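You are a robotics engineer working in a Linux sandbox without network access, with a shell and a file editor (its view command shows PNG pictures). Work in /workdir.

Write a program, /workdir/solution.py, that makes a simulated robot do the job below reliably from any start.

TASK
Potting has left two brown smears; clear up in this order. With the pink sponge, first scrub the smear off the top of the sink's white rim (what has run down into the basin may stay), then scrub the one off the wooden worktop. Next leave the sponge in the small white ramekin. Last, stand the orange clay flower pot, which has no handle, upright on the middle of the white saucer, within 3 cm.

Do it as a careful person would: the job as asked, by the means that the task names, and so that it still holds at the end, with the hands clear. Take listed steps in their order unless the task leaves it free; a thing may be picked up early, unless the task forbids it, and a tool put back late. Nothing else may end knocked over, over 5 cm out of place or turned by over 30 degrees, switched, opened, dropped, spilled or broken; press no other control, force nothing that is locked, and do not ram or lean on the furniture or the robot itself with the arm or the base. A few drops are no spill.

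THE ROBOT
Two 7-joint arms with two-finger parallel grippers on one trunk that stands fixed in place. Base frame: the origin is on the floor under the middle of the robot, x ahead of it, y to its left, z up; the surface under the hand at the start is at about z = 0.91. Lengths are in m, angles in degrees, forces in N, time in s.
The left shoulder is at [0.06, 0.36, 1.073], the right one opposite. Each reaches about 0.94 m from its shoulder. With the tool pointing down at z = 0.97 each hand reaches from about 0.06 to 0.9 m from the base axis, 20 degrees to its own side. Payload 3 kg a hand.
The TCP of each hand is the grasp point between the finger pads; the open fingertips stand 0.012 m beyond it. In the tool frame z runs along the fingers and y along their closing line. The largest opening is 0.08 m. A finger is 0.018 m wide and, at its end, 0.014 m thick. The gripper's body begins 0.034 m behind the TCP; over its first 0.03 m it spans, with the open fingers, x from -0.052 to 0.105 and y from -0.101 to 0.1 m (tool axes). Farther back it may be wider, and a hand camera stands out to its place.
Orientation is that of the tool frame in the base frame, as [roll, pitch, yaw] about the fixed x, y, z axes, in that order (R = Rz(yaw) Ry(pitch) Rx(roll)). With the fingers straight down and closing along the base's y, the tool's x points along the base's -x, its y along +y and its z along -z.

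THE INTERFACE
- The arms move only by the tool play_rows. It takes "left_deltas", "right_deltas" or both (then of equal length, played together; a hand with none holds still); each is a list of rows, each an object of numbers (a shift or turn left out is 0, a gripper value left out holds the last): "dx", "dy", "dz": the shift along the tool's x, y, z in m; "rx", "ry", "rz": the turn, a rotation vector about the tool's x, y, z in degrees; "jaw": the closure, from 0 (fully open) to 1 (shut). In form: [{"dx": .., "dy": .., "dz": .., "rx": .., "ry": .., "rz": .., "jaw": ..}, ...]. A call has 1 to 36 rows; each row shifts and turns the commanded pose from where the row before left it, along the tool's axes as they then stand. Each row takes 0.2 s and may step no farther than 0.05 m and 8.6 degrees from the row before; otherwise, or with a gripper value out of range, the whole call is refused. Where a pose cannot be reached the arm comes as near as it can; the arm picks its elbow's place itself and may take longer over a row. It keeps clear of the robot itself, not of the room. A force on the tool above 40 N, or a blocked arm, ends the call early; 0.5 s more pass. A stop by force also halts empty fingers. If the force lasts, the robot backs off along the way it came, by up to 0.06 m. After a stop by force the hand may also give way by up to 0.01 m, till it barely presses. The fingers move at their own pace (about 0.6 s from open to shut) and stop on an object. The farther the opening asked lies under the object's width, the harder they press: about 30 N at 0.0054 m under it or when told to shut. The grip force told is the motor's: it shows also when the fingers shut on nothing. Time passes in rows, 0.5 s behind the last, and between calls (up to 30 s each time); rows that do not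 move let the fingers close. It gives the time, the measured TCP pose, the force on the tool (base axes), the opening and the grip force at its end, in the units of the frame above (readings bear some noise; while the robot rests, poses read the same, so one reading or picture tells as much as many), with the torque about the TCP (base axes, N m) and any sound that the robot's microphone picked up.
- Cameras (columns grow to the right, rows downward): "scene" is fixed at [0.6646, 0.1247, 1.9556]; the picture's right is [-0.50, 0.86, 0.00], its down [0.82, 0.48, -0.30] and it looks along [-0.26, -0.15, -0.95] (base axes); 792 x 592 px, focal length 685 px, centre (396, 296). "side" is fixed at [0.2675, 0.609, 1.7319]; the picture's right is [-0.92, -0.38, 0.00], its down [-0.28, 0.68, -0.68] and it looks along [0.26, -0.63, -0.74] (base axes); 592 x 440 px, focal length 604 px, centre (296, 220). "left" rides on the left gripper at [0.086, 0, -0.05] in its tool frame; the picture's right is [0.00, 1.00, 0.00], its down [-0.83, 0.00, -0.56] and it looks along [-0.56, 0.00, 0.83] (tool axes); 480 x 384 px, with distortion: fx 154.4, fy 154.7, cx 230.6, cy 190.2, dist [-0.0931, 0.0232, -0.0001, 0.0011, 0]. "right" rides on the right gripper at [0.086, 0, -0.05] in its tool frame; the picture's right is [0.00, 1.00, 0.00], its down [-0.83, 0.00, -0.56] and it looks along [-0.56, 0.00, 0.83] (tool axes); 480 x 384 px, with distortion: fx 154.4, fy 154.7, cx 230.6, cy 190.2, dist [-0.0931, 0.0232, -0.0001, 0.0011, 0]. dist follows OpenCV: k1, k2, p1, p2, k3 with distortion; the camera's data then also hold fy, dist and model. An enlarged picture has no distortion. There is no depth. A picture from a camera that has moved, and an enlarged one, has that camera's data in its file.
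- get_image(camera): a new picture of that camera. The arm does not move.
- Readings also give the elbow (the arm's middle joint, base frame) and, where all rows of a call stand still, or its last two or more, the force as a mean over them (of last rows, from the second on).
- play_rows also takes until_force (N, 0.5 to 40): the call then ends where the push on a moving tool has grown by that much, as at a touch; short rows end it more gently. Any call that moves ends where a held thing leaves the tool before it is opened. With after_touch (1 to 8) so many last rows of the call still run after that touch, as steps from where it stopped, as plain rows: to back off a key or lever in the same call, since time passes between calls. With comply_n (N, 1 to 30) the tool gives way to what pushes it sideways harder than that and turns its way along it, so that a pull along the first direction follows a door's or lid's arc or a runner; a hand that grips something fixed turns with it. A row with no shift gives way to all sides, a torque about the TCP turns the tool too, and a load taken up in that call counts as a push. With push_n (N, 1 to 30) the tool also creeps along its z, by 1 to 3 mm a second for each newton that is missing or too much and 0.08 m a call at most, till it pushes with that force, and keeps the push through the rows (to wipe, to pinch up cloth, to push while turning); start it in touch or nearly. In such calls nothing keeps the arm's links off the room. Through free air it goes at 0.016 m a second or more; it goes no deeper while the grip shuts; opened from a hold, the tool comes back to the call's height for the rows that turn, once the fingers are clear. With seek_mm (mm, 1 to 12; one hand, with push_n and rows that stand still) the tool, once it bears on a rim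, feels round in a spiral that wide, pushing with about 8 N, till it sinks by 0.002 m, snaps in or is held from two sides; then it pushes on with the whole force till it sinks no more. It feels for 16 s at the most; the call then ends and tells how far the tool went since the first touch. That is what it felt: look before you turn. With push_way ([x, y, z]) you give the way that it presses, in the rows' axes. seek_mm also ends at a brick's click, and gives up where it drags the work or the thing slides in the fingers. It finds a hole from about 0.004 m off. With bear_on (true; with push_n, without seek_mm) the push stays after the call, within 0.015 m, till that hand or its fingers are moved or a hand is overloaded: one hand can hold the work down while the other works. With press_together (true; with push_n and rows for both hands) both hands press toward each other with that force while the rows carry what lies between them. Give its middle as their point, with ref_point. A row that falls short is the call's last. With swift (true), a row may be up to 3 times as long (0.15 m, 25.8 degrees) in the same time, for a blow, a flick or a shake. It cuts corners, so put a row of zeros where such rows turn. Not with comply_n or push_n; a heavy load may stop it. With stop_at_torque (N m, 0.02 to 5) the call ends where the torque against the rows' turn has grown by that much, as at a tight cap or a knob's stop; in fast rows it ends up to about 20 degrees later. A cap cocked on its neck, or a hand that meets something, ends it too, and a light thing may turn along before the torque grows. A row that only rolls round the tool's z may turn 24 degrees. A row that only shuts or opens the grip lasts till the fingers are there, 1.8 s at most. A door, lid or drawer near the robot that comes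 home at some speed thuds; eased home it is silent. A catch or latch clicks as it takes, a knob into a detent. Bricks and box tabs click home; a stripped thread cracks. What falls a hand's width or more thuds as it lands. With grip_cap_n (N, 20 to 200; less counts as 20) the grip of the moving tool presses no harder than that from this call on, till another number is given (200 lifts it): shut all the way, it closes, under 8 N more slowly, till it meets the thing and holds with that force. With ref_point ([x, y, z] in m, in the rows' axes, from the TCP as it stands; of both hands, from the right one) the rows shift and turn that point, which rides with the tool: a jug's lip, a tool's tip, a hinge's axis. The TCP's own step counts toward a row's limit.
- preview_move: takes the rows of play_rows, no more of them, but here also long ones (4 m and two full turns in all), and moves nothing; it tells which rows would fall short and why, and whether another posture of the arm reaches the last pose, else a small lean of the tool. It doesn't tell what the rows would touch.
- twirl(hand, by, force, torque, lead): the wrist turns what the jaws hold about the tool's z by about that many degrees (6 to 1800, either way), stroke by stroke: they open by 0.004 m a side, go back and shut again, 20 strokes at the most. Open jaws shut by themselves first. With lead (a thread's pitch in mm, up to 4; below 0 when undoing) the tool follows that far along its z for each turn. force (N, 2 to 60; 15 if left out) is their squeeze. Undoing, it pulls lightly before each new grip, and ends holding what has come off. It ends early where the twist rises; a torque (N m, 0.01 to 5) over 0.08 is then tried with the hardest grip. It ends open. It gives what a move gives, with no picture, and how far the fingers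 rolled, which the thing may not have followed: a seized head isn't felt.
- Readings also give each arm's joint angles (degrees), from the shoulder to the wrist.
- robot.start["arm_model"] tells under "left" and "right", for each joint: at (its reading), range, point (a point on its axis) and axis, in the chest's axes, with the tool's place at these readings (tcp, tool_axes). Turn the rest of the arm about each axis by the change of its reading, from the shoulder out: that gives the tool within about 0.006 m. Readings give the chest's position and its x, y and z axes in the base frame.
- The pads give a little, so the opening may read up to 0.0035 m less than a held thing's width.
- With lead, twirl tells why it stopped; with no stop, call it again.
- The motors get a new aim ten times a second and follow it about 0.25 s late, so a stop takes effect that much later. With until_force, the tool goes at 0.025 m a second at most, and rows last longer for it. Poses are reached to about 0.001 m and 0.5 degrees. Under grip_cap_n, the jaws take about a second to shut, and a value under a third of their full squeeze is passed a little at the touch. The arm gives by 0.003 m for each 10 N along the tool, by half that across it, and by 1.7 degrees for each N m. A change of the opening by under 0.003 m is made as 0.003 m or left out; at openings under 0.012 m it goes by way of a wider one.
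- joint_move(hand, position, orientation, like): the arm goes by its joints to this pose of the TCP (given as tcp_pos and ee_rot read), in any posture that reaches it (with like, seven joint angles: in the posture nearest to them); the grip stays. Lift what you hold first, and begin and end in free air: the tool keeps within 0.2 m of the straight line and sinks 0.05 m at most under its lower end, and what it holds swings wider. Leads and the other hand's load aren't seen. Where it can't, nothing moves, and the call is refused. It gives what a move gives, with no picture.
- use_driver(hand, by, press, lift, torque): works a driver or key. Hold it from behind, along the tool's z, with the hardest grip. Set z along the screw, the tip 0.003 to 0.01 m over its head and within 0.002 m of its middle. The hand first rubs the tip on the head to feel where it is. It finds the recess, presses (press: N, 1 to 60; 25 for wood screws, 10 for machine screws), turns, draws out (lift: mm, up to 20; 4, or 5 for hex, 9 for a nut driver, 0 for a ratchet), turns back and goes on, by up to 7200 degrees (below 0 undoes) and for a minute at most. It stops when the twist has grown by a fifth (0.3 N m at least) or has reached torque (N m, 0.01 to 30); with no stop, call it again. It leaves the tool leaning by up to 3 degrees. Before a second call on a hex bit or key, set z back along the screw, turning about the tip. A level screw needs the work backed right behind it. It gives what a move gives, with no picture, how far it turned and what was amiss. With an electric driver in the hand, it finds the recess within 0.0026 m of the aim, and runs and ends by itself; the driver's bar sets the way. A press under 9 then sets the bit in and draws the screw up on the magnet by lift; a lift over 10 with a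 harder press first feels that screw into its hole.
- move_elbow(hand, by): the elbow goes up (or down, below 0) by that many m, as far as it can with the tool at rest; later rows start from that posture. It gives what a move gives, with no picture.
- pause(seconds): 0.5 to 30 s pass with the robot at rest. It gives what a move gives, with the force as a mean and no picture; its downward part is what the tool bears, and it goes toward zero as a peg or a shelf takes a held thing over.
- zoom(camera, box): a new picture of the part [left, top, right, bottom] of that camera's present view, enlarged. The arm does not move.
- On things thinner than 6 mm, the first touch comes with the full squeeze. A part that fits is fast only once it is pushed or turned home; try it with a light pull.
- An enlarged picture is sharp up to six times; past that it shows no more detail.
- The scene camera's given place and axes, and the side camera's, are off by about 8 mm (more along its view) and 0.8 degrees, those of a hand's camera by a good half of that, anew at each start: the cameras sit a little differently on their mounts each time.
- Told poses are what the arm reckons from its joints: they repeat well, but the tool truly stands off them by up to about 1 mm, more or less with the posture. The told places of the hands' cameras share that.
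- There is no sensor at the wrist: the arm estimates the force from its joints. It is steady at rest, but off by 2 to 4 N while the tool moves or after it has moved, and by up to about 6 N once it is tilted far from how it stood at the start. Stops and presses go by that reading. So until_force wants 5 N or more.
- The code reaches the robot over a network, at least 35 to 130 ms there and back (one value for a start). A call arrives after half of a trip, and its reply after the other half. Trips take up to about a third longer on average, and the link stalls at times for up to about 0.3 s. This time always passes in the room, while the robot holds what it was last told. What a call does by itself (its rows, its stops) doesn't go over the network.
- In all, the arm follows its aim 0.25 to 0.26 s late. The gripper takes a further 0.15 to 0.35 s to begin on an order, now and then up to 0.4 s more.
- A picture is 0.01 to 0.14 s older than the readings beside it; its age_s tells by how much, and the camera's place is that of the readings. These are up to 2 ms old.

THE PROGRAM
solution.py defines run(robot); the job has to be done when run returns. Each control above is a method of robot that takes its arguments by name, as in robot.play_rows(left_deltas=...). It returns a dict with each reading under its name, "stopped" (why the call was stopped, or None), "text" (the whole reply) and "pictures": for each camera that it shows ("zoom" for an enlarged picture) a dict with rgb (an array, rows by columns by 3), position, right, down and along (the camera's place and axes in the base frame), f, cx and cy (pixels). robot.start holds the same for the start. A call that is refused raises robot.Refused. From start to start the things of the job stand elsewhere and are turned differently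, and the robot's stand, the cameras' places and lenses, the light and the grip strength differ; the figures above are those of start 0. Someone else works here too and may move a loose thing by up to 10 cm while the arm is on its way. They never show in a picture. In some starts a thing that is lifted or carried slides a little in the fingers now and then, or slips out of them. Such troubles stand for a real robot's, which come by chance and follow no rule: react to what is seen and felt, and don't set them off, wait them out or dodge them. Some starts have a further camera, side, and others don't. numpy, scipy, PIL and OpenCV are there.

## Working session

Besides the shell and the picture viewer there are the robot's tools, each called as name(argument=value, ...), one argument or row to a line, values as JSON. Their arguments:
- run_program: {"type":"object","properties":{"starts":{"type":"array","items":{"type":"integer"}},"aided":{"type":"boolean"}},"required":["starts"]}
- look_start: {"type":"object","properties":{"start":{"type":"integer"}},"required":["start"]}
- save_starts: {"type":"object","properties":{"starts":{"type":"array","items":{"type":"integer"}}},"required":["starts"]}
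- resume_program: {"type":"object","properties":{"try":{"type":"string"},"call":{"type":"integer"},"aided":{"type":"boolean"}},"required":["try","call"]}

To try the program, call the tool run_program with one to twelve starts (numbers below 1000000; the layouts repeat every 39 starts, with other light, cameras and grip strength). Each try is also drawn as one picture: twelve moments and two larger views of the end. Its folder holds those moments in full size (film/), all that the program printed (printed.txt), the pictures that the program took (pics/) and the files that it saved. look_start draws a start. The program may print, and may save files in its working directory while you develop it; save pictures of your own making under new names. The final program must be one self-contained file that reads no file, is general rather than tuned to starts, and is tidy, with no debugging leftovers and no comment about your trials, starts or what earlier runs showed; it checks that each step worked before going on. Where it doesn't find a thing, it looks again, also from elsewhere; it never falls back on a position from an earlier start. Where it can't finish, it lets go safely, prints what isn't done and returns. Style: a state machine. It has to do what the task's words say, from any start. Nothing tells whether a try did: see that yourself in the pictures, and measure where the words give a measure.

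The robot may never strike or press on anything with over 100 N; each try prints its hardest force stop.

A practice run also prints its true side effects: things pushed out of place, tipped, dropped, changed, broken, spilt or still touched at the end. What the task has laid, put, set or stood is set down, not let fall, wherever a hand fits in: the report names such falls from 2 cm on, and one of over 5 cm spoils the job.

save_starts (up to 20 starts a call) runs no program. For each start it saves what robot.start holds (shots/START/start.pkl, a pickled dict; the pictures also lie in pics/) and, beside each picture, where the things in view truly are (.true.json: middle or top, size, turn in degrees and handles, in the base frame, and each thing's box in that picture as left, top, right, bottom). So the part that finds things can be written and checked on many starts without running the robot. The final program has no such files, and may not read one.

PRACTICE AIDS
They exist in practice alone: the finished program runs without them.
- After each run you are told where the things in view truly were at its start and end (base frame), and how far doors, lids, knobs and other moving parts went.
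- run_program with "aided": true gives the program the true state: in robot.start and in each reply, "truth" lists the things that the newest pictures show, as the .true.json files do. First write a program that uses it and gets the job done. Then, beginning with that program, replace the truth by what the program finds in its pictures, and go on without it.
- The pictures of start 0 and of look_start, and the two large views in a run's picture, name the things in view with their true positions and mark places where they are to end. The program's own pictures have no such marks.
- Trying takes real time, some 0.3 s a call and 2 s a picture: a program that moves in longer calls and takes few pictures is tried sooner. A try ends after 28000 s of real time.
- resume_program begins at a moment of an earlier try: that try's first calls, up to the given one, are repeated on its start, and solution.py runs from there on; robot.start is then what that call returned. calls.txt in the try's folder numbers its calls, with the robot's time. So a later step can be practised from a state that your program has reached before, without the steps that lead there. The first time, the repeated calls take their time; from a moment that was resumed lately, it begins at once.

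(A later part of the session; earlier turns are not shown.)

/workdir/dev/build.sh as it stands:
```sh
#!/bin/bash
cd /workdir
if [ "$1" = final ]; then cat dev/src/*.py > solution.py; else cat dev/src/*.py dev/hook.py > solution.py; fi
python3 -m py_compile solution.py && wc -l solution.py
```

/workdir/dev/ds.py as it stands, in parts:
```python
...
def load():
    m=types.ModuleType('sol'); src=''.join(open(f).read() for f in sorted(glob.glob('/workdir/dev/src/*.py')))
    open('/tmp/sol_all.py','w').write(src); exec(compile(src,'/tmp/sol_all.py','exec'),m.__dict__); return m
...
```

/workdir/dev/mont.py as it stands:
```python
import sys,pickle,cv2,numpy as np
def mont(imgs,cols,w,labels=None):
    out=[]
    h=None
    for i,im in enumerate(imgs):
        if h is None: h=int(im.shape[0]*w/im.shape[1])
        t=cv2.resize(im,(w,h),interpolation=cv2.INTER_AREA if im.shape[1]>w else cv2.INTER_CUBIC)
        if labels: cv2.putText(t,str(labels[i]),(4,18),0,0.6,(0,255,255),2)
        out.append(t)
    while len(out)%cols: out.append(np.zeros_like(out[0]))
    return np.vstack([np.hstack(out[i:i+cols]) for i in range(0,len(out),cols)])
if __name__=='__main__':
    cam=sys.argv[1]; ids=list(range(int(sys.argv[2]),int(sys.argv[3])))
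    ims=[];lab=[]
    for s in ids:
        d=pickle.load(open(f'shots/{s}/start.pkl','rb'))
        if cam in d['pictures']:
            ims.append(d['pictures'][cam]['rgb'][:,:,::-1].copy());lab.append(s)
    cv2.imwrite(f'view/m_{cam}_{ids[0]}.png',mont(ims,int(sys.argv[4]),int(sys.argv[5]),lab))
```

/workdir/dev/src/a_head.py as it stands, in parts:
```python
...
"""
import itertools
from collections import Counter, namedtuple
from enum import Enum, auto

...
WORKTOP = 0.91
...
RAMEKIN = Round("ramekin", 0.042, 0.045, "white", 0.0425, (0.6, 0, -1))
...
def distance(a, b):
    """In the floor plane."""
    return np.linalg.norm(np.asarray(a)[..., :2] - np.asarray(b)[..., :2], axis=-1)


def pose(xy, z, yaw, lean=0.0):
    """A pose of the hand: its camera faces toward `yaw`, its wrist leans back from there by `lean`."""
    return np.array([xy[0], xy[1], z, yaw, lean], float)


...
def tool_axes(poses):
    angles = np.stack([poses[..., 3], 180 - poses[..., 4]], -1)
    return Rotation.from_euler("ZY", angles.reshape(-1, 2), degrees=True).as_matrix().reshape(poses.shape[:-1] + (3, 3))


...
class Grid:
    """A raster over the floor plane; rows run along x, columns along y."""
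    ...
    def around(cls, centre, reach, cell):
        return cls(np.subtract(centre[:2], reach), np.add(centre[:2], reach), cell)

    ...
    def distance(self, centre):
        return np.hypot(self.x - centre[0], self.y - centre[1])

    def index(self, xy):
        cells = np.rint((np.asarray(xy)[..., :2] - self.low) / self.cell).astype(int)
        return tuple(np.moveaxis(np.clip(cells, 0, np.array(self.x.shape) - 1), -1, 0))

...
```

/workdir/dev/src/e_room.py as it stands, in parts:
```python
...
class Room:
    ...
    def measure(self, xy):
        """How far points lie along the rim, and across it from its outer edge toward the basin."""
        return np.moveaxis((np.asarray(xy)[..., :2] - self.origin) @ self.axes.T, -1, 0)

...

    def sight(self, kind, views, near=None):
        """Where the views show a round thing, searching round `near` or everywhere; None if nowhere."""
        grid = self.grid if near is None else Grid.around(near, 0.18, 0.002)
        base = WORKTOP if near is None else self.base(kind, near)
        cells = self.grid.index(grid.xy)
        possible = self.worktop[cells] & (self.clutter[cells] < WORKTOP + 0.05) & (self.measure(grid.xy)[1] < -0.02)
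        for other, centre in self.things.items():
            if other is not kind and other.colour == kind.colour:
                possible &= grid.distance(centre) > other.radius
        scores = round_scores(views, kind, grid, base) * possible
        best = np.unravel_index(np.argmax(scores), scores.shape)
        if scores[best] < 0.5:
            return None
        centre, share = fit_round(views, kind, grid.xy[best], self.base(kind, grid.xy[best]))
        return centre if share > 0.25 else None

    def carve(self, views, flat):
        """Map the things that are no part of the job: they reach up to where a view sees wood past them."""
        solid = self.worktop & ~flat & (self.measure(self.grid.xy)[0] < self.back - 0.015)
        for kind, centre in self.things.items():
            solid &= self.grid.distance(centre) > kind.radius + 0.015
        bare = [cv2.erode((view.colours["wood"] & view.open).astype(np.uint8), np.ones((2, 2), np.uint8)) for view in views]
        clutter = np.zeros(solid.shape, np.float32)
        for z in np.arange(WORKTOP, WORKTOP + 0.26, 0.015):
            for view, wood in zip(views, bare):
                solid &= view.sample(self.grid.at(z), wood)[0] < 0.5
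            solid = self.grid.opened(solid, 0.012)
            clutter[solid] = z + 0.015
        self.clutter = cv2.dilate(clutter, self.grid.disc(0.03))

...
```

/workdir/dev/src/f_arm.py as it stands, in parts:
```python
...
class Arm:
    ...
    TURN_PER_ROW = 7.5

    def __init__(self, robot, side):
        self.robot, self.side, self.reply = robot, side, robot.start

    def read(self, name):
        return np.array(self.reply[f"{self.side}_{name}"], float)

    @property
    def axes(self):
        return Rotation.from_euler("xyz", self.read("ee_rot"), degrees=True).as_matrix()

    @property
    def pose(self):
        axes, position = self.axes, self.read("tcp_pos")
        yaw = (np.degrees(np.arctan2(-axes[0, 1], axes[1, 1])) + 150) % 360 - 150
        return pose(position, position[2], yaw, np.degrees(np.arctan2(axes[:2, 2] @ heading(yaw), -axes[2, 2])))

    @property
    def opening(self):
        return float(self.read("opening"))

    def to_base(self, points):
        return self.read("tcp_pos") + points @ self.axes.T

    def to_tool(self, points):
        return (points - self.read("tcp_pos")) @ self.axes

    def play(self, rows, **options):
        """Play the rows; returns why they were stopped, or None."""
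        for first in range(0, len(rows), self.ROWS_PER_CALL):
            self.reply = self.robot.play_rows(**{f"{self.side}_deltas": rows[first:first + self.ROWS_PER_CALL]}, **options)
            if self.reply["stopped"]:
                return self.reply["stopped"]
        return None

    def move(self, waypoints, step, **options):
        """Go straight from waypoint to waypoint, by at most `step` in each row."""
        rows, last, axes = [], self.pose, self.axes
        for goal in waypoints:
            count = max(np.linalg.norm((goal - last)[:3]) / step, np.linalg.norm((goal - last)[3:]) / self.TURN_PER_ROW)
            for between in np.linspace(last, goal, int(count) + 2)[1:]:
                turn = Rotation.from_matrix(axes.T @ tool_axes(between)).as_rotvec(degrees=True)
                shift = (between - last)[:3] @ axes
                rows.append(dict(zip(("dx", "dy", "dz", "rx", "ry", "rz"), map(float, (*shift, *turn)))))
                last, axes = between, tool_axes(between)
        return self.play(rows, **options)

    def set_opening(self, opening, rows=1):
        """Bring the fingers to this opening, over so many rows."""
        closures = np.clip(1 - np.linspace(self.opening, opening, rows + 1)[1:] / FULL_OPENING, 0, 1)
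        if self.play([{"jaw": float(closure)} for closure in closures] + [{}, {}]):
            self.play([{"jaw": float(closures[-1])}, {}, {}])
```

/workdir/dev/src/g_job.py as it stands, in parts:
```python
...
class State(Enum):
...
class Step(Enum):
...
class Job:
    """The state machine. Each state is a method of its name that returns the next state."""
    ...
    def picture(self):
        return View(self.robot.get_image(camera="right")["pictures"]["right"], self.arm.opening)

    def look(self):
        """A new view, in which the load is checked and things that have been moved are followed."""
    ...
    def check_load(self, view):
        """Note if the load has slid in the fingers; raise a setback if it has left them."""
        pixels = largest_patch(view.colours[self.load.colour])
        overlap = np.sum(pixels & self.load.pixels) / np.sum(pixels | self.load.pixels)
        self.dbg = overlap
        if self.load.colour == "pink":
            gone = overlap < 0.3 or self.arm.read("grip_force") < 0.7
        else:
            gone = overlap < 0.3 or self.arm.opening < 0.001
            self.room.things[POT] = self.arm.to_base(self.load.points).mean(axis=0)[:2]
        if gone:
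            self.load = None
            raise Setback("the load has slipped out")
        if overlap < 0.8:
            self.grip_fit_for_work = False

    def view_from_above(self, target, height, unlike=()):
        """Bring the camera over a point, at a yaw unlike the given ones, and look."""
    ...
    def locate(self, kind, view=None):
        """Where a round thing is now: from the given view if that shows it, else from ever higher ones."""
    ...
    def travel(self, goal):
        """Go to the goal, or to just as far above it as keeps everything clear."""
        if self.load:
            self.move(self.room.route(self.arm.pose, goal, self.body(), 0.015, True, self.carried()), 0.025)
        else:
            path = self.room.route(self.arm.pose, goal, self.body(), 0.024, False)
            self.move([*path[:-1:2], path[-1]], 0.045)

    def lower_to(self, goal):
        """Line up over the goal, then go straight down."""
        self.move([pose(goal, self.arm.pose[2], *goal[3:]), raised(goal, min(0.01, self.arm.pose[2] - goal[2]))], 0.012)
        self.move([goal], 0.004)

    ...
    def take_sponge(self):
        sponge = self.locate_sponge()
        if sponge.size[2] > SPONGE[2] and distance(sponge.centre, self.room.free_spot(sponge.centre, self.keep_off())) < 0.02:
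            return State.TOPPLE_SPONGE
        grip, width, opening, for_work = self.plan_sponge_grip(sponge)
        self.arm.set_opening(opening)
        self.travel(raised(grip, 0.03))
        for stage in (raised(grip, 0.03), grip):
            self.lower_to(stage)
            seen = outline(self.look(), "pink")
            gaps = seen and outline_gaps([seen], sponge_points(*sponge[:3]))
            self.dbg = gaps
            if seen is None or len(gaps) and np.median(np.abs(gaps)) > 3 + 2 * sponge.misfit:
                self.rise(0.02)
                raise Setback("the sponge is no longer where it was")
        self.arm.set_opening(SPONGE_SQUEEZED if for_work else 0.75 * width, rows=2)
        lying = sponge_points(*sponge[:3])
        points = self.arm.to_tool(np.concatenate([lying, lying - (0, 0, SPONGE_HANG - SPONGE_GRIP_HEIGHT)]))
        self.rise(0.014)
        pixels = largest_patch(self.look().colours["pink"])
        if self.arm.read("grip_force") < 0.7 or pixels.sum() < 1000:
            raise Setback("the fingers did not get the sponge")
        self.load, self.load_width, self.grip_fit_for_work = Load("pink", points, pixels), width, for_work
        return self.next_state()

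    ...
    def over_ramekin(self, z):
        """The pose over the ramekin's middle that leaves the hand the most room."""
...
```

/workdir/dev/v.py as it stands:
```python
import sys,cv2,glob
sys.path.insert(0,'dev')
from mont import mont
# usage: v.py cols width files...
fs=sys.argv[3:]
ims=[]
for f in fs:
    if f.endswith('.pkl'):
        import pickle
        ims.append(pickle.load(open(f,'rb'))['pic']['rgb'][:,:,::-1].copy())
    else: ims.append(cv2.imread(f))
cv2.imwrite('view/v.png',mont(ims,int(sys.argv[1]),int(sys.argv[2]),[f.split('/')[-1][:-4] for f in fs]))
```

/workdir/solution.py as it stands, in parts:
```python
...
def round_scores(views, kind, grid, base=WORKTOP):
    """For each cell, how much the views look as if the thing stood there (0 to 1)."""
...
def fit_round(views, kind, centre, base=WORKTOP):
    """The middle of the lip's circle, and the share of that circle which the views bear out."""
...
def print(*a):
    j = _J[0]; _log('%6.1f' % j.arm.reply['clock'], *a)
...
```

View /workdir/view/v.png

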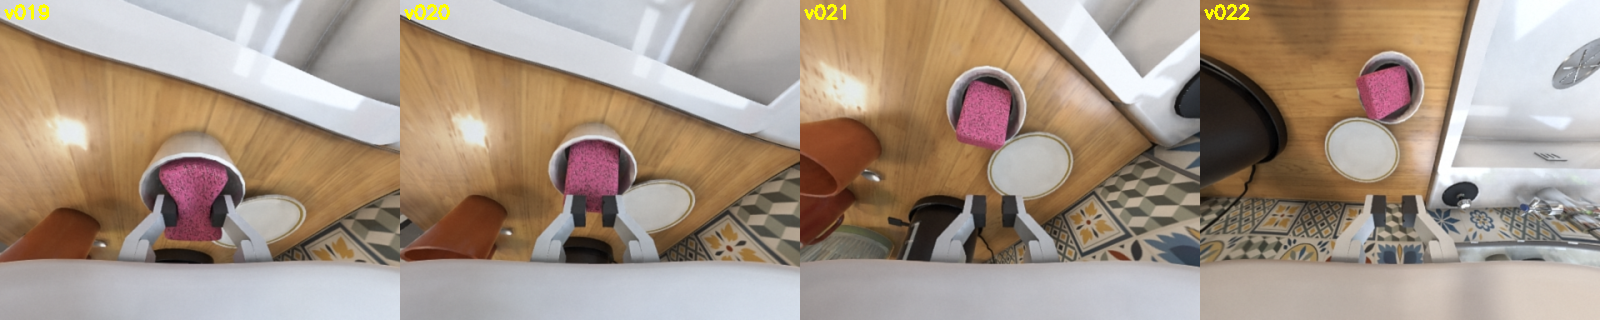

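```bash
cd /workdir && python3 - <<'E'
import re
p='dev/src/f_arm.py'; s=open(p).read()
a=s.index('    def play(self, rows'); b=s.index('    def set_opening')
s=s[:a]+'''    @property
    def presses(self):
        """Whether the fingers press on something."""
        return self.read("grip_force") > 0.7

    def play(self, rows, **options):
        """Play the rows; returns why they were stopped, or None."""
        self.reply = self.robot.play_rows(**{f"{self.side}_deltas": rows}, **options)
        return self.reply["stopped"]

    def rows_through(self, poses):
        path = np.array([self.pose, *poses])
        axes = np.array([self.axes, *tool_axes(path[1:])])
        shifts = np.einsum("ni,nij->nj", np.diff(path[:, :3], axis=0), axes[:-1])
        turns = Rotation.from_matrix(np.swapaxes(axes[:-1], 1, 2) @ axes[1:]).as_rotvec(degrees=True)
        return [dict(zip(("dx", "dy", "dz", "rx", "ry", "rz"), row)) for row in np.hstack([shifts, turns]).tolist()]

    def in_steps(self, waypoints, step):
        poses = [self.pose]
        for goal in waypoints:
            way = goal - poses[-1]
            count = max(np.linalg.norm(way[:3]) / step, np.linalg.norm(way[3:]) / self.TURN_PER_ROW)
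            poses.extend(np.linspace(poses[-1], goal, int(count) + 2)[1:])
        return poses[1:]

    def move(self, waypoints, step, **options):
        """Go straight from waypoint to waypoint, by at most `step` in each row; returns why it stopped, or None."""
        while len(waypoints):
            poses = self.in_steps(waypoints, step * 1.001)
            played = self.ROWS_PER_CALL
            stopped = self.play(self.rows_through(poses[:played]), **options)
            if stopped:
                # Foam is told as lost whenever it gives way, though the fingers still press on it.
                row = re.search(r"row (\\d+)", stopped)
                if not (row and "left the tool" in stopped and self.presses):
                    return stopped
                played = min(int(row[1]), max(len(poses) - 1, 1))
            waypoints = poses[played:]
        return None

'''+s[b:]
open(p,'w').write(s)
p='dev/src/a_head.py'; s=open(p).read()
s=s.replace('import itertools\n','import itertools\nimport re\n'); open(p,'w').write(s)

p='dev/src/e_room.py'; s=open(p).read()
a=s.index('    def sight(self'); b=s.index('    def carve(')
s=s[:a]+'''    def sight(self, kind, views, near=None):
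        """Where the views show a round thing: still at `near`, else round it, or anywhere; None if nowhere."""
        grid, base = self.grid, WORKTOP
        if near is not None:
            grid, base = Grid.around(near, 0.18, 0.002), self.base(kind, near)
            centre, share = fit_round(views, kind, near, base)
            self.dbg = (kind.name, share, distance(centre, near))
            if share > 0.3 and distance(centre, near) < 0.004:
                return centre
        cells = self.grid.index(grid.xy)
        possible = self.worktop[cells] & (self.clutter[cells] < WORKTOP + 0.05) & (self.measure(grid.xy)[1] < -0.02)
        for other, centre in self.things.items():
            if other is not kind and other.colour == kind.colour:
                possible &= grid.distance(centre) > other.radius + kind.radius - 0.01
        scores = round_scores(views, kind, grid, base) * possible
        best = np.unravel_index(np.argmax(scores), scores.shape)
        if scores[best] < 0.5:
            return None
        centre, share = fit_round(views, kind, grid.xy[best], self.base(kind, grid.xy[best]))
        return centre if share > 0.25 else None

'''+s[b:]
open(p,'w').write(s)
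p='dev/src/g_job.py'; s=open(p).read()
s=s.replace('self.arm.read("grip_force") < 0.7 or','not self.arm.presses or').replace('overlap < 0.3 or self.arm.read("grip_force") < 0.7','overlap < 0.3 or not self.arm.presses')
open(p,'w').write(s)
E
cat > dev/x1.py <<'E'

# ---- experiment: ways to leave the sponge
import os
_S = int(os.getcwd().rsplit('start', 1)[1])
_VAR = {1:'A',4:'B',6:'C',7:'D',9:'E',11:'F',15:'G',16:'H'}[_S]
def _leave(self):
    lip = WORKTOP + RAMEKIN.height
    self.travel(self.over_ramekin(lip + .045))
    c = self.locate(RAMEKIN, self.look())
    if distance(c, self.arm.pose) > .008: return State.LEAVE_SPONGE
    P = lambda z: pose(c, z, *self.arm.pose[3:])
    self.lower_to(P(lip + .032))
    c = self.locate(RAMEKIN, self.look())
    if distance(c, self.arm.pose) > .008: return State.LEAVE_SPONGE
    print('variant', _VAR)
    z, op, op2 = dict(A=(.956,.042,.045), B=(.956,.043,.043), C=(.961,.044,.044), D=(.952,.038,.044), E=(.961,.041,.041), F=(.956,.039,.039), G=(.964,.046,.046), H=(.958,.045,.045))[_VAR]
    self.lower_to(P(z)); self.load = None; self.picture()
    self.arm.set_opening(op, rows=4); self.picture()
    self.arm.move([P((z + .970) / 2)], .002)
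    if op2 != op: self.arm.set_opening(op2)
    self.picture()
    self.arm.move([P(.970)], .002); self.picture()
    self.arm.set_opening(.06, rows=3); self.picture()
    if self.arm.opening < .055:
        self.arm.move([P(z)], .002); self.arm.set_opening(.036); return State.FINISH
    self.arm.move([P(1.0)], .005); self.arm.set_opening(.012); self.picture()
    self.lower_to(P(.949)); self.picture()
    self.arm.move([P(1.0)], .008); self.picture()
    self.view_from_above(c, lip + .07)
    return State.FINISH
Job.leave_sponge = _leave
Job.finish = lambda self: None
_init = Job.__init__
def _init2(self, robot):
    _init(self, robot); self.done |= {Step.RIM, Step.WORKTOP}
Job.__init__ = _init2
E
dev/build.sh && cat dev/x1.py >> solution.py && python3 -m py_compile solution.py
cat > dev/lg.sh <<'E'
#!/bin/bash
# usage: lg.sh run_dir [from-pattern]   compact log
sed -n "/${2:-.}/,\$p" $1/log.txt | grep -v "^ *sight saucer\|^ *sight flower\|sponge (\[\|dbg take_sponge\|dbg sight" | sed 's/ elb \[[^]]*\]//; s/; the commanded pose is now the measured one//; s/^ *//; s/  */ /g' | cut -c1-190
E
chmod +x dev/lg.sh
```

```text
1374 solution.py
```

run_program(
  starts=[1,4,6,7,9,11,15,16],
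  aided=true,
)

```text
start 1: the program ran to its end; ended at 74 s after 48 calls; force stops 0; side effects: sponge is still touched; picture: runs/012_start1/film.png
truly, at the start (base frame, m): pink sponge middle [0.38, -0.02, 0.923]; ramekin middle [0.503, -0.002, 0.933], turned 3.0 degrees; flower pot middle [0.452, -0.126, 0.95], turned 20.0 degrees; saucer middle [0.726, -0.114, 0.92], turned 0.0 degrees; kettle lid middle [0.605, -0.337, 1.125], turned to -0.0 degrees (shut 0.0, open 82.0); tap spout middle [0.712, 0.345, 1.175], turned to 0.0 degrees (shut -50.0, open 50.0); kettle middle [0.595, -0.363, 1.024], turned -110.0 degrees; kettle switch middle [0.496, -0.352, 0.948], turned to 0.0 degrees (shut 0.0, open 14.0); kettle base middle [0.606, -0.333, 0.921], turned -110.0 degrees; cold tap middle [0.78, 0.274, 0.97], turned to 0.0 degrees (shut 0.0, open 90.0); kettle plug middle [0.821, -0.45, 1.114], turned -90.0 degrees; red mug middle [0.356, -0.397, 0.956], turned -70.0 degrees; sink plug middle [0.78, 0.12, 0.947], turned -90.0 degrees; long spoon middle [0.36, -0.28, 0.913], turned -82.0 degrees; fox planter middle [0.893, 0.087, 1.068], turned -90.0 degrees; vinegar cruet middle [0.913, 0.22, 1.085], turned -90.0 degrees
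truly, at the end (base frame, m): pink sponge middle [0.505, -0.004, 0.947]; ramekin middle [0.505, -0.003, 0.933], turned 0.0 degrees; flower pot middle [0.452, -0.126, 0.95], turned 20.0 degrees; saucer middle [0.726, -0.114, 0.92], turned 0.0 degrees; sink plug middle [0.78, 0.12, 0.947], turned -90.0 degrees; long spoon middle [0.36, -0.28, 0.913], turned -82.0 degrees; kettle base middle [0.606, -0.333, 0.921], turned -110.0 degrees; kettle switch middle [0.496, -0.352, 0.948], turned to 0.0 degrees (shut 0.0, open 14.0); kettle middle [0.595, -0.363, 1.024], turned -110.0 degrees; kettle lid middle [0.605, -0.337, 1.125], turned to -0.0 degrees (shut 0.0, open 82.0); cold tap middle [0.78, 0.274, 0.97], turned to 0.0 degrees (shut 0.0, open 90.0); fox planter middle [0.893, 0.087, 1.068], turned -90.0 degrees; red mug middle [0.356, -0.397, 0.956], turned -70.0 degrees; tap spout middle [0.712, 0.345, 1.175], turned to 0.0 degrees (shut -50.0, open 50.0)
truly, parts that move: kettle lid turns from 0 (shut) to 82 (open) degrees: -0 at the start, -0 to -0 on the way, -0 at the end; tap spout turns from -50 (shut) to 50 (open) degrees: 0 at the start, 0 to 0 on the way, 0 at the end; kettle switch turns from 0 (shut) to 14 (open) degrees: 0 at the start, 0 to 0 on the way, 0 at the end; cold tap turns from 0 (shut) to 90 (open) degrees: 0 at the start, 0 to 0 on the way, 0 at the end; salad spinner lid turns from 0 (shut) to 100 (open) degrees: -0 at the start, -0 to -0 on the way, -0 at the end
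done ['RIM', 'WORKTOP'] visits {} cpu 5

start 4: the program ran to its end; ended at 108 s after 74 calls; force stops 0; side effects: sponge is still touched; picture: runs/012_start4/film.png
truly, at the start (base frame, m): pink sponge middle [0.38, -0.02, 0.923]; ramekin middle [0.485, -0.049, 0.933], turned -164.0 degrees; flower pot middle [0.422, -0.165, 0.95], turned 84.0 degrees; saucer middle [0.691, -0.086, 0.92], turned -96.0 degrees; kettle lid middle [0.605, -0.337, 1.125], turned to -0.0 degrees (shut 0.0, open 82.0); tap spout middle [0.712, 0.345, 1.175], turned to 0.0 degrees (shut -50.0, open 50.0); kettle middle [0.595, -0.363, 1.024], turned -110.0 degrees; kettle switch middle [0.496, -0.352, 0.948], turned to 0.0 degrees (shut 0.0, open 14.0); red mug middle [0.356, -0.397, 0.956], turned -70.0 degrees; cold tap middle [0.78, 0.274, 0.97], turned to 0.0 degrees (shut 0.0, open 90.0); vinegar cruet middle [0.913, 0.22, 1.085], turned -90.0 degrees; long spoon middle [0.36, -0.28, 0.913], turned -82.0 degrees; sink plug middle [0.78, 0.12, 0.947], turned -90.0 degrees; fox planter middle [0.893, 0.087, 1.068], turned -90.0 degrees; kettle base middle [0.606, -0.333, 0.921], turned -110.0 degrees; salad spinner lid middle [0.389, -0.64, 1.051], turned to -0.0 degrees (shut 0.0, open 100.0)
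truly, at the end (base frame, m): pink sponge middle [0.487, -0.05, 0.945]; ramekin middle [0.486, -0.049, 0.933], turned -164.0 degrees; flower pot middle [0.422, -0.165, 0.95], turned 84.0 degrees; saucer middle [0.691, -0.086, 0.92], turned -96.0 degrees; long spoon middle [0.36, -0.28, 0.913], turned -82.0 degrees; kettle switch middle [0.496, -0.352, 0.948], turned to 0.0 degrees (shut 0.0, open 14.0); kettle base middle [0.606, -0.333, 0.921], turned -110.0 degrees; kettle middle [0.595, -0.363, 1.024], turned -110.0 degrees; sink plug middle [0.78, 0.12, 0.947], turned -90.0 degrees; kettle lid middle [0.605, -0.337, 1.125], turned to -0.0 degrees (shut 0.0, open 82.0); red mug middle [0.356, -0.397, 0.956], turned -70.0 degrees; tap spout middle [0.712, 0.345, 1.175], turned to 0.0 degrees (shut -50.0, open 50.0); cold tap middle [0.78, 0.274, 0.97], turned to 0.0 degrees (shut 0.0, open 90.0); fox planter middle [0.893, 0.087, 1.068], turned -90.0 degrees
truly, parts that move: kettle lid turns from 0 (shut) to 82 (open) degrees: -0 at the start, -0 to -0 on the way, -0 at the end; tap spout turns from -50 (shut) to 50 (open) degrees: 0 at the start, 0 to 0 on the way, 0 at the end; kettle switch turns from 0 (shut) to 14 (open) degrees: 0 at the start, 0 to 0 on the way, 0 at the end; cold tap turns from 0 (shut) to 90 (open) degrees: 0 at the start, 0 to 0 on the way, 0 at the end; salad spinner lid turns from 0 (shut) to 100 (open) degrees: -0 at the start, -0 to -0 on the way, -0 at the end; kettle socket switch turns from -9 (shut) to 9 (open) degrees: 9 at the start, 9 to 9 on the way, 9 at the end; salad spinner basket turns from 0 (shut) to 360 (open) degrees: -0 at the start, -0 to -0 on the way, -0 at the end
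done ['RIM', 'WORKTOP'] visits {'LEAVE_SPONGE': 5} cpu 6

start 6: the program ran to its end; ended at 103 s after 68 calls; force stops 0; side effects: sponge is still touched; picture: runs/012_start6/film.png
truly, at the start (base frame, m): pink sponge middle [0.38, -0.07, 0.923]; ramekin middle [0.5, -0.056, 0.933], turned -125.0 degrees; flower pot middle [0.443, -0.2, 0.95], turned -86.0 degrees; saucer middle [0.692, -0.142, 0.92], turned -82.0 degrees; kettle lid middle [0.605, -0.387, 1.125], turned to -0.0 degrees (shut 0.0, open 82.0); tap spout middle [0.712, 0.295, 1.175], turned to 0.0 degrees (shut -50.0, open 50.0); kettle middle [0.595, -0.413, 1.024], turned -110.0 degrees; kettle switch middle [0.496, -0.402, 0.948], turned to 0.0 degrees (shut 0.0, open 14.0); red mug middle [0.356, -0.447, 0.956], turned -70.0 degrees; long spoon middle [0.36, -0.33, 0.913], turned -82.0 degrees; kettle base middle [0.606, -0.383, 0.921], turned -110.0 degrees; sink plug middle [0.78, 0.07, 0.947], turned -90.0 degrees; fox planter middle [0.893, 0.037, 1.068], turned -90.0 degrees; cold tap middle [0.78, 0.224, 0.97], turned to 0.0 degrees (shut 0.0, open 90.0); vinegar cruet middle [0.913, 0.17, 1.085], turned -90.0 degrees; salad spinner lid middle [0.389, -0.69, 1.051], turned to -0.0 degrees (shut 0.0, open 100.0)
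truly, at the end (base frame, m): pink sponge middle [0.501, -0.057, 0.95]; ramekin middle [0.501, -0.056, 0.933], turned -126.0 degrees; flower pot middle [0.443, -0.2, 0.95], turned -86.0 degrees; saucer middle [0.692, -0.142, 0.92], turned -82.0 degrees; long spoon middle [0.36, -0.33, 0.913], turned -82.0 degrees; sink plug middle [0.78, 0.07, 0.947], turned -90.0 degrees; kettle switch middle [0.496, -0.402, 0.948], turned to 0.0 degrees (shut 0.0, open 14.0); kettle base middle [0.606, -0.383, 0.921], turned -110.0 degrees; kettle middle [0.595, -0.413, 1.024], turned -110.0 degrees; kettle lid middle [0.605, -0.387, 1.125], turned to -0.0 degrees (shut 0.0, open 82.0); cold tap middle [0.78, 0.224, 0.97], turned to 0.0 degrees (shut 0.0, open 90.0); red mug middle [0.356, -0.447, 0.956], turned -70.0 degrees; fox planter middle [0.893, 0.037, 1.068], turned -90.0 degrees; tap spout middle [0.712, 0.295, 1.175], turned to 0.0 degrees (shut -50.0, open 50.0)
truly, parts that move: kettle lid turns from 0 (shut) to 82 (open) degrees: -0 at the start, -0 to -0 on the way, -0 at the end; tap spout turns from -50 (shut) to 50 (open) degrees: 0 at the start, 0 to 0 on the way, 0 at the end; kettle switch turns from 0 (shut) to 14 (open) degrees: 0 at the start, 0 to 0 on the way, 0 at the end; cold tap turns from 0 (shut) to 90 (open) degrees: 0 at the start, 0 to 0 on the way, 0 at the end; salad spinner lid turns from 0 (shut) to 100 (open) degrees: -0 at the start, -0 to -0 on the way, -0 at the end
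done ['RIM', 'WORKTOP'] visits {'LEAVE_SPONGE': 4} cpu 5

start 7: the program ran to its end; ended at 83 s after 46 calls; force stops 0; side effects: ramekin is still touched; sponge is still touched; picture: runs/012_start7/film.png
truly, at the start (base frame, m): pink sponge middle [0.38, -0.02, 0.923]; ramekin middle [0.569, 0.001, 0.933], turned 150.0 degrees; flower pot middle [0.48, -0.17, 0.95], turned -90.0 degrees; saucer middle [0.737, -0.128, 0.92], turned 96.0 degrees; kettle lid middle [0.605, -0.337, 1.125], turned to -0.0 degrees (shut 0.0, open 82.0); kettle middle [0.595, -0.363, 1.024], turned -110.0 degrees; tap spout middle [0.712, 0.345, 1.175], turned to 0.0 degrees (shut -50.0, open 50.0); kettle switch middle [0.496, -0.352, 0.948], turned to 0.0 degrees (shut 0.0, open 14.0); kettle base middle [0.606, -0.333, 0.921], turned -110.0 degrees; red mug middle [0.356, -0.397, 0.956], turned -70.0 degrees; kettle plug middle [0.821, -0.45, 1.114], turned -90.0 degrees; kettle socket switch middle [0.829, -0.476, 1.149], turned to 9.0 degrees (shut -9.0, open 9.0); salad spinner lid middle [0.389, -0.64, 1.051], turned to -0.0 degrees (shut 0.0, open 100.0); cold tap middle [0.78, 0.274, 0.97], turned to 0.0 degrees (shut 0.0, open 90.0); long spoon middle [0.36, -0.28, 0.913], turned -82.0 degrees; sink plug middle [0.78, 0.12, 0.947], turned -90.0 degrees
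truly, at the end (base frame, m): pink sponge middle [0.569, 0.001, 0.941]; ramekin middle [0.569, 0.002, 0.933], turned 149.0 degrees; flower pot middle [0.48, -0.17, 0.95], turned -90.0 degrees; saucer middle [0.737, -0.128, 0.92], turned 96.0 degrees; sink plug middle [0.78, 0.12, 0.947], turned -90.0 degrees; kettle base middle [0.606, -0.333, 0.921], turned -110.0 degrees; cold tap middle [0.78, 0.274, 0.97], turned to 0.0 degrees (shut 0.0, open 90.0); long spoon middle [0.36, -0.28, 0.913], turned -82.0 degrees; fox planter middle [0.893, 0.087, 1.068], turned -90.0 degrees; kettle switch middle [0.496, -0.352, 0.948], turned to 0.0 degrees (shut 0.0, open 14.0); kettle middle [0.595, -0.363, 1.024], turned -110.0 degrees; kettle lid middle [0.605, -0.337, 1.125], turned to -0.0 degrees (shut 0.0, open 82.0); vinegar cruet middle [0.913, 0.22, 1.085], turned -90.0 degrees; tap spout middle [0.712, 0.345, 1.175], turned to 0.0 degrees (shut -50.0, open 50.0); red mug middle [0.356, -0.397, 0.956], turned -70.0 degrees
truly, parts that move: kettle lid turns from 0 (shut) to 82 (open) degrees: -0 at the start, -0 to -0 on the way, -0 at the end; tap spout turns from -50 (shut) to 50 (open) degrees: 0 at the start, 0 to 0 on the way, 0 at the end; kettle switch turns from 0 (shut) to 14 (open) degrees: 0 at the start, 0 to 0 on the way, 0 at the end; kettle socket switch turns from -9 (shut) to 9 (open) degrees: 9 at the start, 9 to 9 on the way, 9 at the end; salad spinner lid turns from 0 (shut) to 100 (open) degrees: -0 at the start, -0 to -0 on the way, -0 at the end; cold tap turns from 0 (shut) to 90 (open) degrees: 0 at the start, 0 to 0 on the way, 0 at the end; salad spinner basket turns from 0 (shut) to 360 (open) degrees: -0 at the start, -0 to -0 on the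 way, -0 at the end
done ['RIM', 'WORKTOP'] visits {} cpu 5

start 9: the program ran to its end; ended at 94 s after 64 calls; force stops 0; side effects: sponge is still touched; picture: runs/012_start9/film.png
truly, at the start (base frame, m): pink sponge middle [0.43, -0.02, 0.923]; ramekin middle [0.526, -0.009, 0.933], turned 72.0 degrees; flower pot middle [0.532, -0.14, 0.95], turned 5.0 degrees; saucer middle [0.721, -0.046, 0.92], turned -96.0 degrees; kettle lid middle [0.655, -0.337, 1.125], turned to -0.0 degrees (shut 0.0, open 82.0); kettle middle [0.645, -0.363, 1.024], turned -110.0 degrees; kettle switch middle [0.546, -0.352, 0.948], turned to 0.0 degrees (shut 0.0, open 14.0); kettle base middle [0.656, -0.333, 0.921], turned -110.0 degrees; long spoon middle [0.41, -0.28, 0.913], turned -82.0 degrees; red mug middle [0.406, -0.397, 0.956], turned -70.0 degrees; tap spout middle [0.762, 0.345, 1.175], turned to 0.0 degrees (shut -50.0, open 50.0); kettle plug middle [0.871, -0.45, 1.114], turned -90.0 degrees; kettle socket switch middle [0.879, -0.476, 1.149], turned to 9.0 degrees (shut -9.0, open 9.0); kettle cord middle [0.837, -0.431, 0.963]; sink plug middle [0.83, 0.12, 0.947], turned -90.0 degrees; cold tap middle [0.83, 0.274, 0.97], turned to 0.0 degrees (shut 0.0, open 90.0)
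truly, at the end (base frame, m): pink sponge middle [0.527, -0.011, 0.952]; ramekin middle [0.526, -0.01, 0.933], turned 75.0 degrees; flower pot middle [0.532, -0.14, 0.95], turned 5.0 degrees; saucer middle [0.721, -0.046, 0.92], turned -96.0 degrees; long spoon middle [0.41, -0.28, 0.913], turned -82.0 degrees; sink plug middle [0.83, 0.12, 0.947], turned -90.0 degrees; kettle switch middle [0.546, -0.352, 0.948], turned to 0.0 degrees (shut 0.0, open 14.0); kettle base middle [0.656, -0.333, 0.921], turned -110.0 degrees; kettle middle [0.645, -0.363, 1.024], turned -110.0 degrees; kettle lid middle [0.655, -0.337, 1.125], turned to -0.0 degrees (shut 0.0, open 82.0); red mug middle [0.406, -0.397, 0.956], turned -70.0 degrees; cold tap middle [0.83, 0.274, 0.97], turned to 0.0 degrees (shut 0.0, open 90.0); fox planter middle [0.943, 0.087, 1.068], turned -90.0 degrees
truly, parts that move: kettle lid turns from 0 (shut) to 82 (open) degrees: -0 at the start, -0 to -0 on the way, -0 at the end; kettle switch turns from 0 (shut) to 14 (open) degrees: 0 at the start, 0 to 0 on the way, 0 at the end; tap spout turns from -50 (shut) to 50 (open) degrees: 0 at the start, 0 to 0 on the way, 0 at the end; kettle socket switch turns from -9 (shut) to 9 (open) degrees: 9 at the start, 9 to 9 on the way, 9 at the end; cold tap turns from 0 (shut) to 90 (open) degrees: 0 at the start, 0 to 0 on the way, 0 at the end; salad spinner lid turns from 0 (shut) to 100 (open) degrees: -0 at the start, -0 to -0 on the way, -0 at the end
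done ['RIM', 'WORKTOP'] visits {'TAKE_SPONGE': 2} cpu 5

start 11: the program ran to its end; ended at 92 s after 64 calls; force stops 0; side effects: sponge is still touched; picture: runs/012_start11/film.png
truly, at the start (base frame, m): pink sponge middle [0.43, -0.02, 0.923]; ramekin middle [0.521, -0.052, 0.933], turned -172.0 degrees; flower pot middle [0.53, -0.17, 0.95], turned -90.0 degrees; saucer middle [0.75, -0.118, 0.92], turned 74.0 degrees; kettle lid middle [0.655, -0.337, 1.125], turned to -0.0 degrees (shut 0.0, open 82.0); kettle middle [0.645, -0.363, 1.024], turned -110.0 degrees; kettle switch middle [0.546, -0.352, 0.948], turned to 0.0 degrees (shut 0.0, open 14.0); kettle plug middle [0.871, -0.45, 1.114], turned -90.0 degrees; kettle socket switch middle [0.879, -0.476, 1.149], turned to 9.0 degrees (shut -9.0, open 9.0); kettle base middle [0.656, -0.333, 0.921], turned -110.0 degrees; tap spout middle [0.762, 0.345, 1.175], turned to 0.0 degrees (shut -50.0, open 50.0); red mug middle [0.406, -0.398, 0.956], turned -70.0 degrees; kettle cord middle [0.837, -0.431, 0.963]; long spoon middle [0.41, -0.28, 0.913], turned -82.0 degrees; sugar canister lid middle [0.79, -0.61, 1.055], turned -90.0 degrees; salad spinner lid middle [0.438, -0.64, 1.051], turned to -0.0 degrees (shut 0.0, open 100.0)
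truly, at the end (base frame, m): pink sponge middle [0.523, -0.057, 0.947]; ramekin middle [0.523, -0.055, 0.933], turned -174.0 degrees; flower pot middle [0.53, -0.17, 0.95], turned -90.0 degrees; saucer middle [0.75, -0.118, 0.92], turned 74.0 degrees; long spoon middle [0.41, -0.28, 0.913], turned -82.0 degrees; kettle switch middle [0.546, -0.352, 0.948], turned to 0.0 degrees (shut 0.0, open 14.0); kettle base middle [0.656, -0.333, 0.921], turned -110.0 degrees; kettle middle [0.645, -0.363, 1.024], turned -110.0 degrees; sink plug middle [0.83, 0.12, 0.947], turned -90.0 degrees; red mug middle [0.406, -0.398, 0.956], turned -70.0 degrees; kettle lid middle [0.655, -0.337, 1.125], turned to -0.0 degrees (shut 0.0, open 82.0); cold tap middle [0.83, 0.274, 0.97], turned to 0.0 degrees (shut 0.0, open 90.0)
truly, parts that move: kettle lid turns from 0 (shut) to 82 (open) degrees: -0 at the start, -0 to -0 on the way, -0 at the end; kettle switch turns from 0 (shut) to 14 (open) degrees: 0 at the start, 0 to 0 on the way, 0 at the end; kettle socket switch turns from -9 (shut) to 9 (open) degrees: 9 at the start, 9 to 9 on the way, 9 at the end; tap spout turns from -50 (shut) to 50 (open) degrees: 0 at the start, 0 to 0 on the way, 0 at the end; salad spinner lid turns from 0 (shut) to 100 (open) degrees: -0 at the start, -0 to -0 on the way, -0 at the end; cold tap turns from 0 (shut) to 90 (open) degrees: 0 at the start, 0 to 0 on the way, 0 at the end
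done ['RIM', 'WORKTOP'] visits {'TAKE_SPONGE': 2} cpu 6

start 15: the program ran to its end; ended at 73 s after 46 calls; force stops 0; side effects: sponge is still touched; picture: runs/012_start15/film.png
truly, at the start (base frame, m): pink sponge middle [0.38, -0.07, 0.923]; ramekin middle [0.598, -0.088, 0.933], turned -111.0 degrees; flower pot middle [0.412, -0.243, 0.95], turned -172.0 degrees; saucer middle [0.766, -0.111, 0.92], turned -55.0 degrees; tap spout middle [0.712, 0.295, 1.175], turned to 0.0 degrees (shut -50.0, open 50.0); kettle lid middle [0.605, -0.387, 1.125], turned to -0.0 degrees (shut 0.0, open 82.0); cold tap middle [0.78, 0.224, 0.97], turned to 0.0 degrees (shut 0.0, open 90.0); kettle middle [0.595, -0.413, 1.024], turned -110.0 degrees; kettle switch middle [0.496, -0.402, 0.948], turned to 0.0 degrees (shut 0.0, open 14.0); red mug middle [0.356, -0.448, 0.956], turned -70.0 degrees; sink plug middle [0.78, 0.07, 0.947], turned -90.0 degrees; long spoon middle [0.36, -0.33, 0.913], turned -82.0 degrees; fox planter middle [0.893, 0.037, 1.068], turned -90.0 degrees; vinegar cruet middle [0.913, 0.17, 1.085], turned -90.0 degrees; hot tap middle [0.78, 0.366, 0.97], turned to 0.0 degrees (shut 0.0, open 90.0); kettle base middle [0.606, -0.383, 0.921], turned -110.0 degrees
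truly, at the end (base frame, m): pink sponge middle [0.602, -0.091, 0.954]; ramekin middle [0.601, -0.089, 0.933], turned -111.0 degrees; flower pot middle [0.412, -0.243, 0.95], turned -172.0 degrees; saucer middle [0.766, -0.111, 0.92], turned -55.0 degrees; sink plug middle [0.78, 0.07, 0.947], turned -90.0 degrees; kettle base middle [0.606, -0.383, 0.921], turned -110.0 degrees; kettle middle [0.595, -0.413, 1.024], turned -110.0 degrees; kettle switch middle [0.496, -0.402, 0.948], turned to 0.0 degrees (shut 0.0, open 14.0); fox planter middle [0.893, 0.037, 1.068], turned -90.0 degrees; long spoon middle [0.36, -0.33, 0.913], turned -82.0 degrees; kettle lid middle [0.605, -0.387, 1.125], turned to -0.0 degrees (shut 0.0, open 82.0); cold tap middle [0.78, 0.224, 0.97], turned to 0.0 degrees (shut 0.0, open 90.0); vinegar cruet middle [0.913, 0.17, 1.085], turned -90.0 degrees; red mug middle [0.356, -0.448, 0.956], turned -70.0 degrees; kettle cord middle [0.787, -0.481, 0.963]; cream jug middle [0.979, 0.073, 1.091], turned 60.0 degrees
truly, parts that move: tap spout turns from -50 (shut) to 50 (open) degrees: 0 at the start, 0 to 0 on the way, 0 at the end; kettle lid turns from 0 (shut) to 82 (open) degrees: -0 at the start, -0 to -0 on the way, -0 at the end; cold tap turns from 0 (shut) to 90 (open) degrees: 0 at the start, 0 to 0 on the way, 0 at the end; kettle switch turns from 0 (shut) to 14 (open) degrees: 0 at the start, 0 to 0 on the way, 0 at the end; hot tap turns from 0 (shut) to 90 (open) degrees: 0 at the start, 0 to 0 on the way, 0 at the end; salad spinner lid turns from 0 (shut) to 100 (open) degrees: -0 at the start, -0 to -0 on the way, -0 at the end
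done ['RIM', 'WORKTOP'] visits {} cpu 5

start 16: the program ran to its end; ended at 80 s after 45 calls; force stops 0; side effects: sponge is still touched; picture: runs/012_start16/film.png
truly, at the start (base frame, m): pink sponge middle [0.53, -0.07, 0.923]; ramekin middle [0.668, -0.051, 0.933], turned 147.0 degrees; flower pot middle [0.648, -0.194, 0.95], turned -167.0 degrees; saucer middle [0.83, -0.096, 0.92], turned -156.0 degrees; kettle lid middle [0.755, -0.387, 1.125], turned to -0.0 degrees (shut 0.0, open 82.0); long spoon middle [0.51, -0.33, 0.913], turned -82.0 degrees; kettle switch middle [0.646, -0.402, 0.948], turned to 0.0 degrees (shut 0.0, open 14.0); red mug middle [0.506, -0.447, 0.956], turned -70.0 degrees; kettle middle [0.745, -0.413, 1.024], turned -110.0 degrees; kettle base middle [0.756, -0.383, 0.921], turned -110.0 degrees; salad spinner lid middle [0.539, -0.69, 1.051], turned to -0.0 degrees (shut 0.0, open 100.0); tap spout middle [0.862, 0.295, 1.175], turned to 0.0 degrees (shut -50.0, open 50.0)
truly, at the end (base frame, m): pink sponge middle [0.67, -0.053, 0.947]; ramekin middle [0.669, -0.051, 0.933], turned 146.0 degrees; flower pot middle [0.648, -0.194, 0.95], turned -167.0 degrees; saucer middle [0.83, -0.096, 0.92], turned -156.0 degrees; sink plug middle [0.93, 0.07, 0.947], turned -90.0 degrees; long spoon middle [0.51, -0.33, 0.913], turned -82.0 degrees; kettle base middle [0.756, -0.383, 0.921], turned -110.0 degrees; kettle switch middle [0.646, -0.402, 0.948], turned to 0.0 degrees (shut 0.0, open 14.0); kettle middle [0.745, -0.413, 1.024], turned -110.0 degrees; cold tap middle [0.93, 0.224, 0.97], turned to 0.0 degrees (shut 0.0, open 90.0); kettle lid middle [0.755, -0.387, 1.125], turned to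 -0.0 degrees (shut 0.0, open 82.0); fox planter middle [1.043, 0.037, 1.068], turned -90.0 degrees; red mug middle [0.506, -0.447, 0.956], turned -70.0 degrees
truly, parts that move: kettle lid turns from 0 (shut) to 82 (open) degrees: -0 at the start, -0 to -0 on the way, -0 at the end; kettle switch turns from 0 (shut) to 14 (open) degrees: 0 at the start, 0 to 0 on the way, 0 at the end; salad spinner lid turns from 0 (shut) to 100 (open) degrees: -0 at the start, -0 to -0 on the way, -0 at the end; tap spout turns from -50 (shut) to 50 (open) degrees: 0 at the start, 0 to 0 on the way, 0 at the end; cold tap turns from 0 (shut) to 90 (open) degrees: 0 at the start, 0 to 0 on the way, 0 at the end
done ['RIM', 'WORKTOP'] visits {} cpu 5
```

```bash
cd /workdir && cat > dev/sp.py <<'E'
import sys,glob,pickle,numpy as np
# per picture after the variant line: tcp z, opening, gf, Fz, sponge z, ramekin z, offset
for d in sys.argv[1:]:
    L=open(d+'/log.txt').read().split('variant')
    first=int([l for l in L[1].split('\n') if 'pic' in l][0].split()[1])
    out=[]
    for f in sorted(glob.glob(d+'/v*.pkl'))[first-1:]:
        r=pickle.load(open(f,'rb'))['read']; T={t['name']:np.array(t['centre']) for t in r['truth']}
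        s,k=T.get('pink sponge'),T.get('ramekin')
        out.append('z%d o%.1f g%.1f F%.0f s%d r%d'%(r['right_tcp_pos'][2]*1000-900,r['right_opening']*1000,r['right_grip_force'],r['right_force'][2],s[2]*1000-900,k[2]*1000-900))
    print(d[-7:],L[1].split()[0],' | '.join(out))
E
python3 dev/sp.py runs/012_*; python3 dev/v.py 8 200 $(for d in runs/012_*; do ls $d/v*.pkl | tail -1; done) $(for d in runs/012_*; do ls $d/v*.pkl | tail -4|head -1; done); dev/lg.sh runs/012_start4 LEAVE | head -24
```

```text
_start1 A z55 o22.9 g5.8 F3 s44 r33 | z55 o40.0 g0.0 F1 s46 r33 | z62 o41.8 g0.2 F-0 s53 r40 | z69 o41.8 g0.1 F0 s60 r47 | z69 o46.8 g0.1 F-0 s61 r47
start11 F z56 o25.6 g4.8 F1 s46 r33 | z56 o38.4 g0.1 F2 s47 r33 | z62 o38.4 g0.0 F-2 s52 r38 | z70 o38.4 g0.0 F-3 s60 r46 | z70 o42.8 g0.0 F-3 s60 r46
start15 G z63 o25.1 g4.9 F2 s52 r33 | z63 o42.6 g0.0 F-1 s54 r33 | z66 o42.6 g0.0 F-2 s57 r36 | z70 o42.6 g0.1 F-2 s60 r39 | z70 o45.6 g0.2 F-2 s61 r40
start16 H z58 o25.0 g5.6 F2 s46 r33 | z57 o40.6 g0.0 F0 s47 r33 | z63 o41.0 g0.0 F-2 s53 r38 | z69 o41.0 g0.1 F-2 s59 r45 | z70 o42.9 g0.1 F-2 s60 r46
_start4 B z55 o23.9 g5.5 F1 s44 r33 | z55 o40.3 g0.0 F-1 s45 r33 | z62 o40.6 g0.0 F-1 s51 r40 | z69 o40.6 g0.0 F-1 s59 r47 | z70 o45.0 g0.1 F-2 s59 r48
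_start6 C z61 o23.9 g5.5 F2 s49 r33 | z61 o41.4 g0.0 F-0 s50 r33 | z64 o41.4 g0.2 F1 s53 r36 | z70 o41.4 g0.0 F-2 s59 r42 | z69 o45.3 g0.1 F-2 s59 r42
_start7 D z52 o25.7 g4.9 F3 s40 r33 | z52 o37.8 g0.1 F-0 s41 r33 | z60 o39.4 g0.1 F-3 s49 r41 | z69 o39.4 g0.1 F-3 s59 r51 | z69 o41.3 g0.0 F-3 s59 r50
_start9 E z61 o24.5 g4.9 F2 s50 r33 | z60 o40.0 g0.0 F1 s50 r33 | z65 o40.0 g0.0 F-3 s56 r38 | z70 o40.0 g0.1 F-2 s61 r43 | z69 o47.5 g0.1 F-2 s61 r43
41.7 LEAVE_SPONGE
pic 11 [0.485, -0.048, 1.001, -75.0, 0.1] op 0.0237 gf 5.2 F [-0.4 0.5 -0.2] sponge[0.485, -0.049, 0.984]
dbg check_load 0.9648903938691855
sight ramekin ([0.486, -0.0491], 'err', [1.0, -0.1])
sight ramekin ([0.486, -0.0491], 'err', [1.0, -0.1])
pic 12 [0.486, -0.05, 0.987, -75.1, 0.1] op 0.0237 gf 5.5 F [ 0.1 1.3 -0.3] sponge[0.486, -0.05, 0.97]
dbg check_load 0.944396177237185
sight ramekin None
sight ramekin None
pic 13 [0.52, -0.106, 1.025, -59.899, -0.3] op 0.0237 gf 5.0 F [ 1.6 0.8 -0.1] sponge[0.52, -0.107, 1.008]
dbg check_load 0.9754524278803082
sight ramekin ([0.4861, -0.049], 'err', [1.1, -0.0])
sight ramekin ([0.4861, -0.049], 'err', [1.1, -0.0])
50.5 LEAVE_SPONGE
pic 14 [0.486, -0.049, 1.0, -75.1, 0.5] op 0.0237 gf 5.0 F [ 1.1 0.3 -0.7] sponge[0.486, -0.05, 0.983]
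dbg check_load 0.9649590892920669
sight ramekin ([0.4857, -0.0494], 'err', [0.7, -0.4])
sight ramekin ([0.4857, -0.0494], 'err', [0.7, -0.4])
pic 15 [0.486, -0.049, 0.987, -75.1, 0.5] op 0.0237 gf 4.8 F [0.7 0.5 0.5] sponge[0.486, -0.05, 0.969]
dbg check_load 0.9428918590522479
sight ramekin None
sight ramekin None
pic 16 [0.519, -0.107, 1.025, -60.1, -0.2] op 0.0237 gf 5.4 F [ 1.2 2. -0.8] sponge[0.519, -0.107, 1.007]
dbg check_load 0.9699731903485255
```

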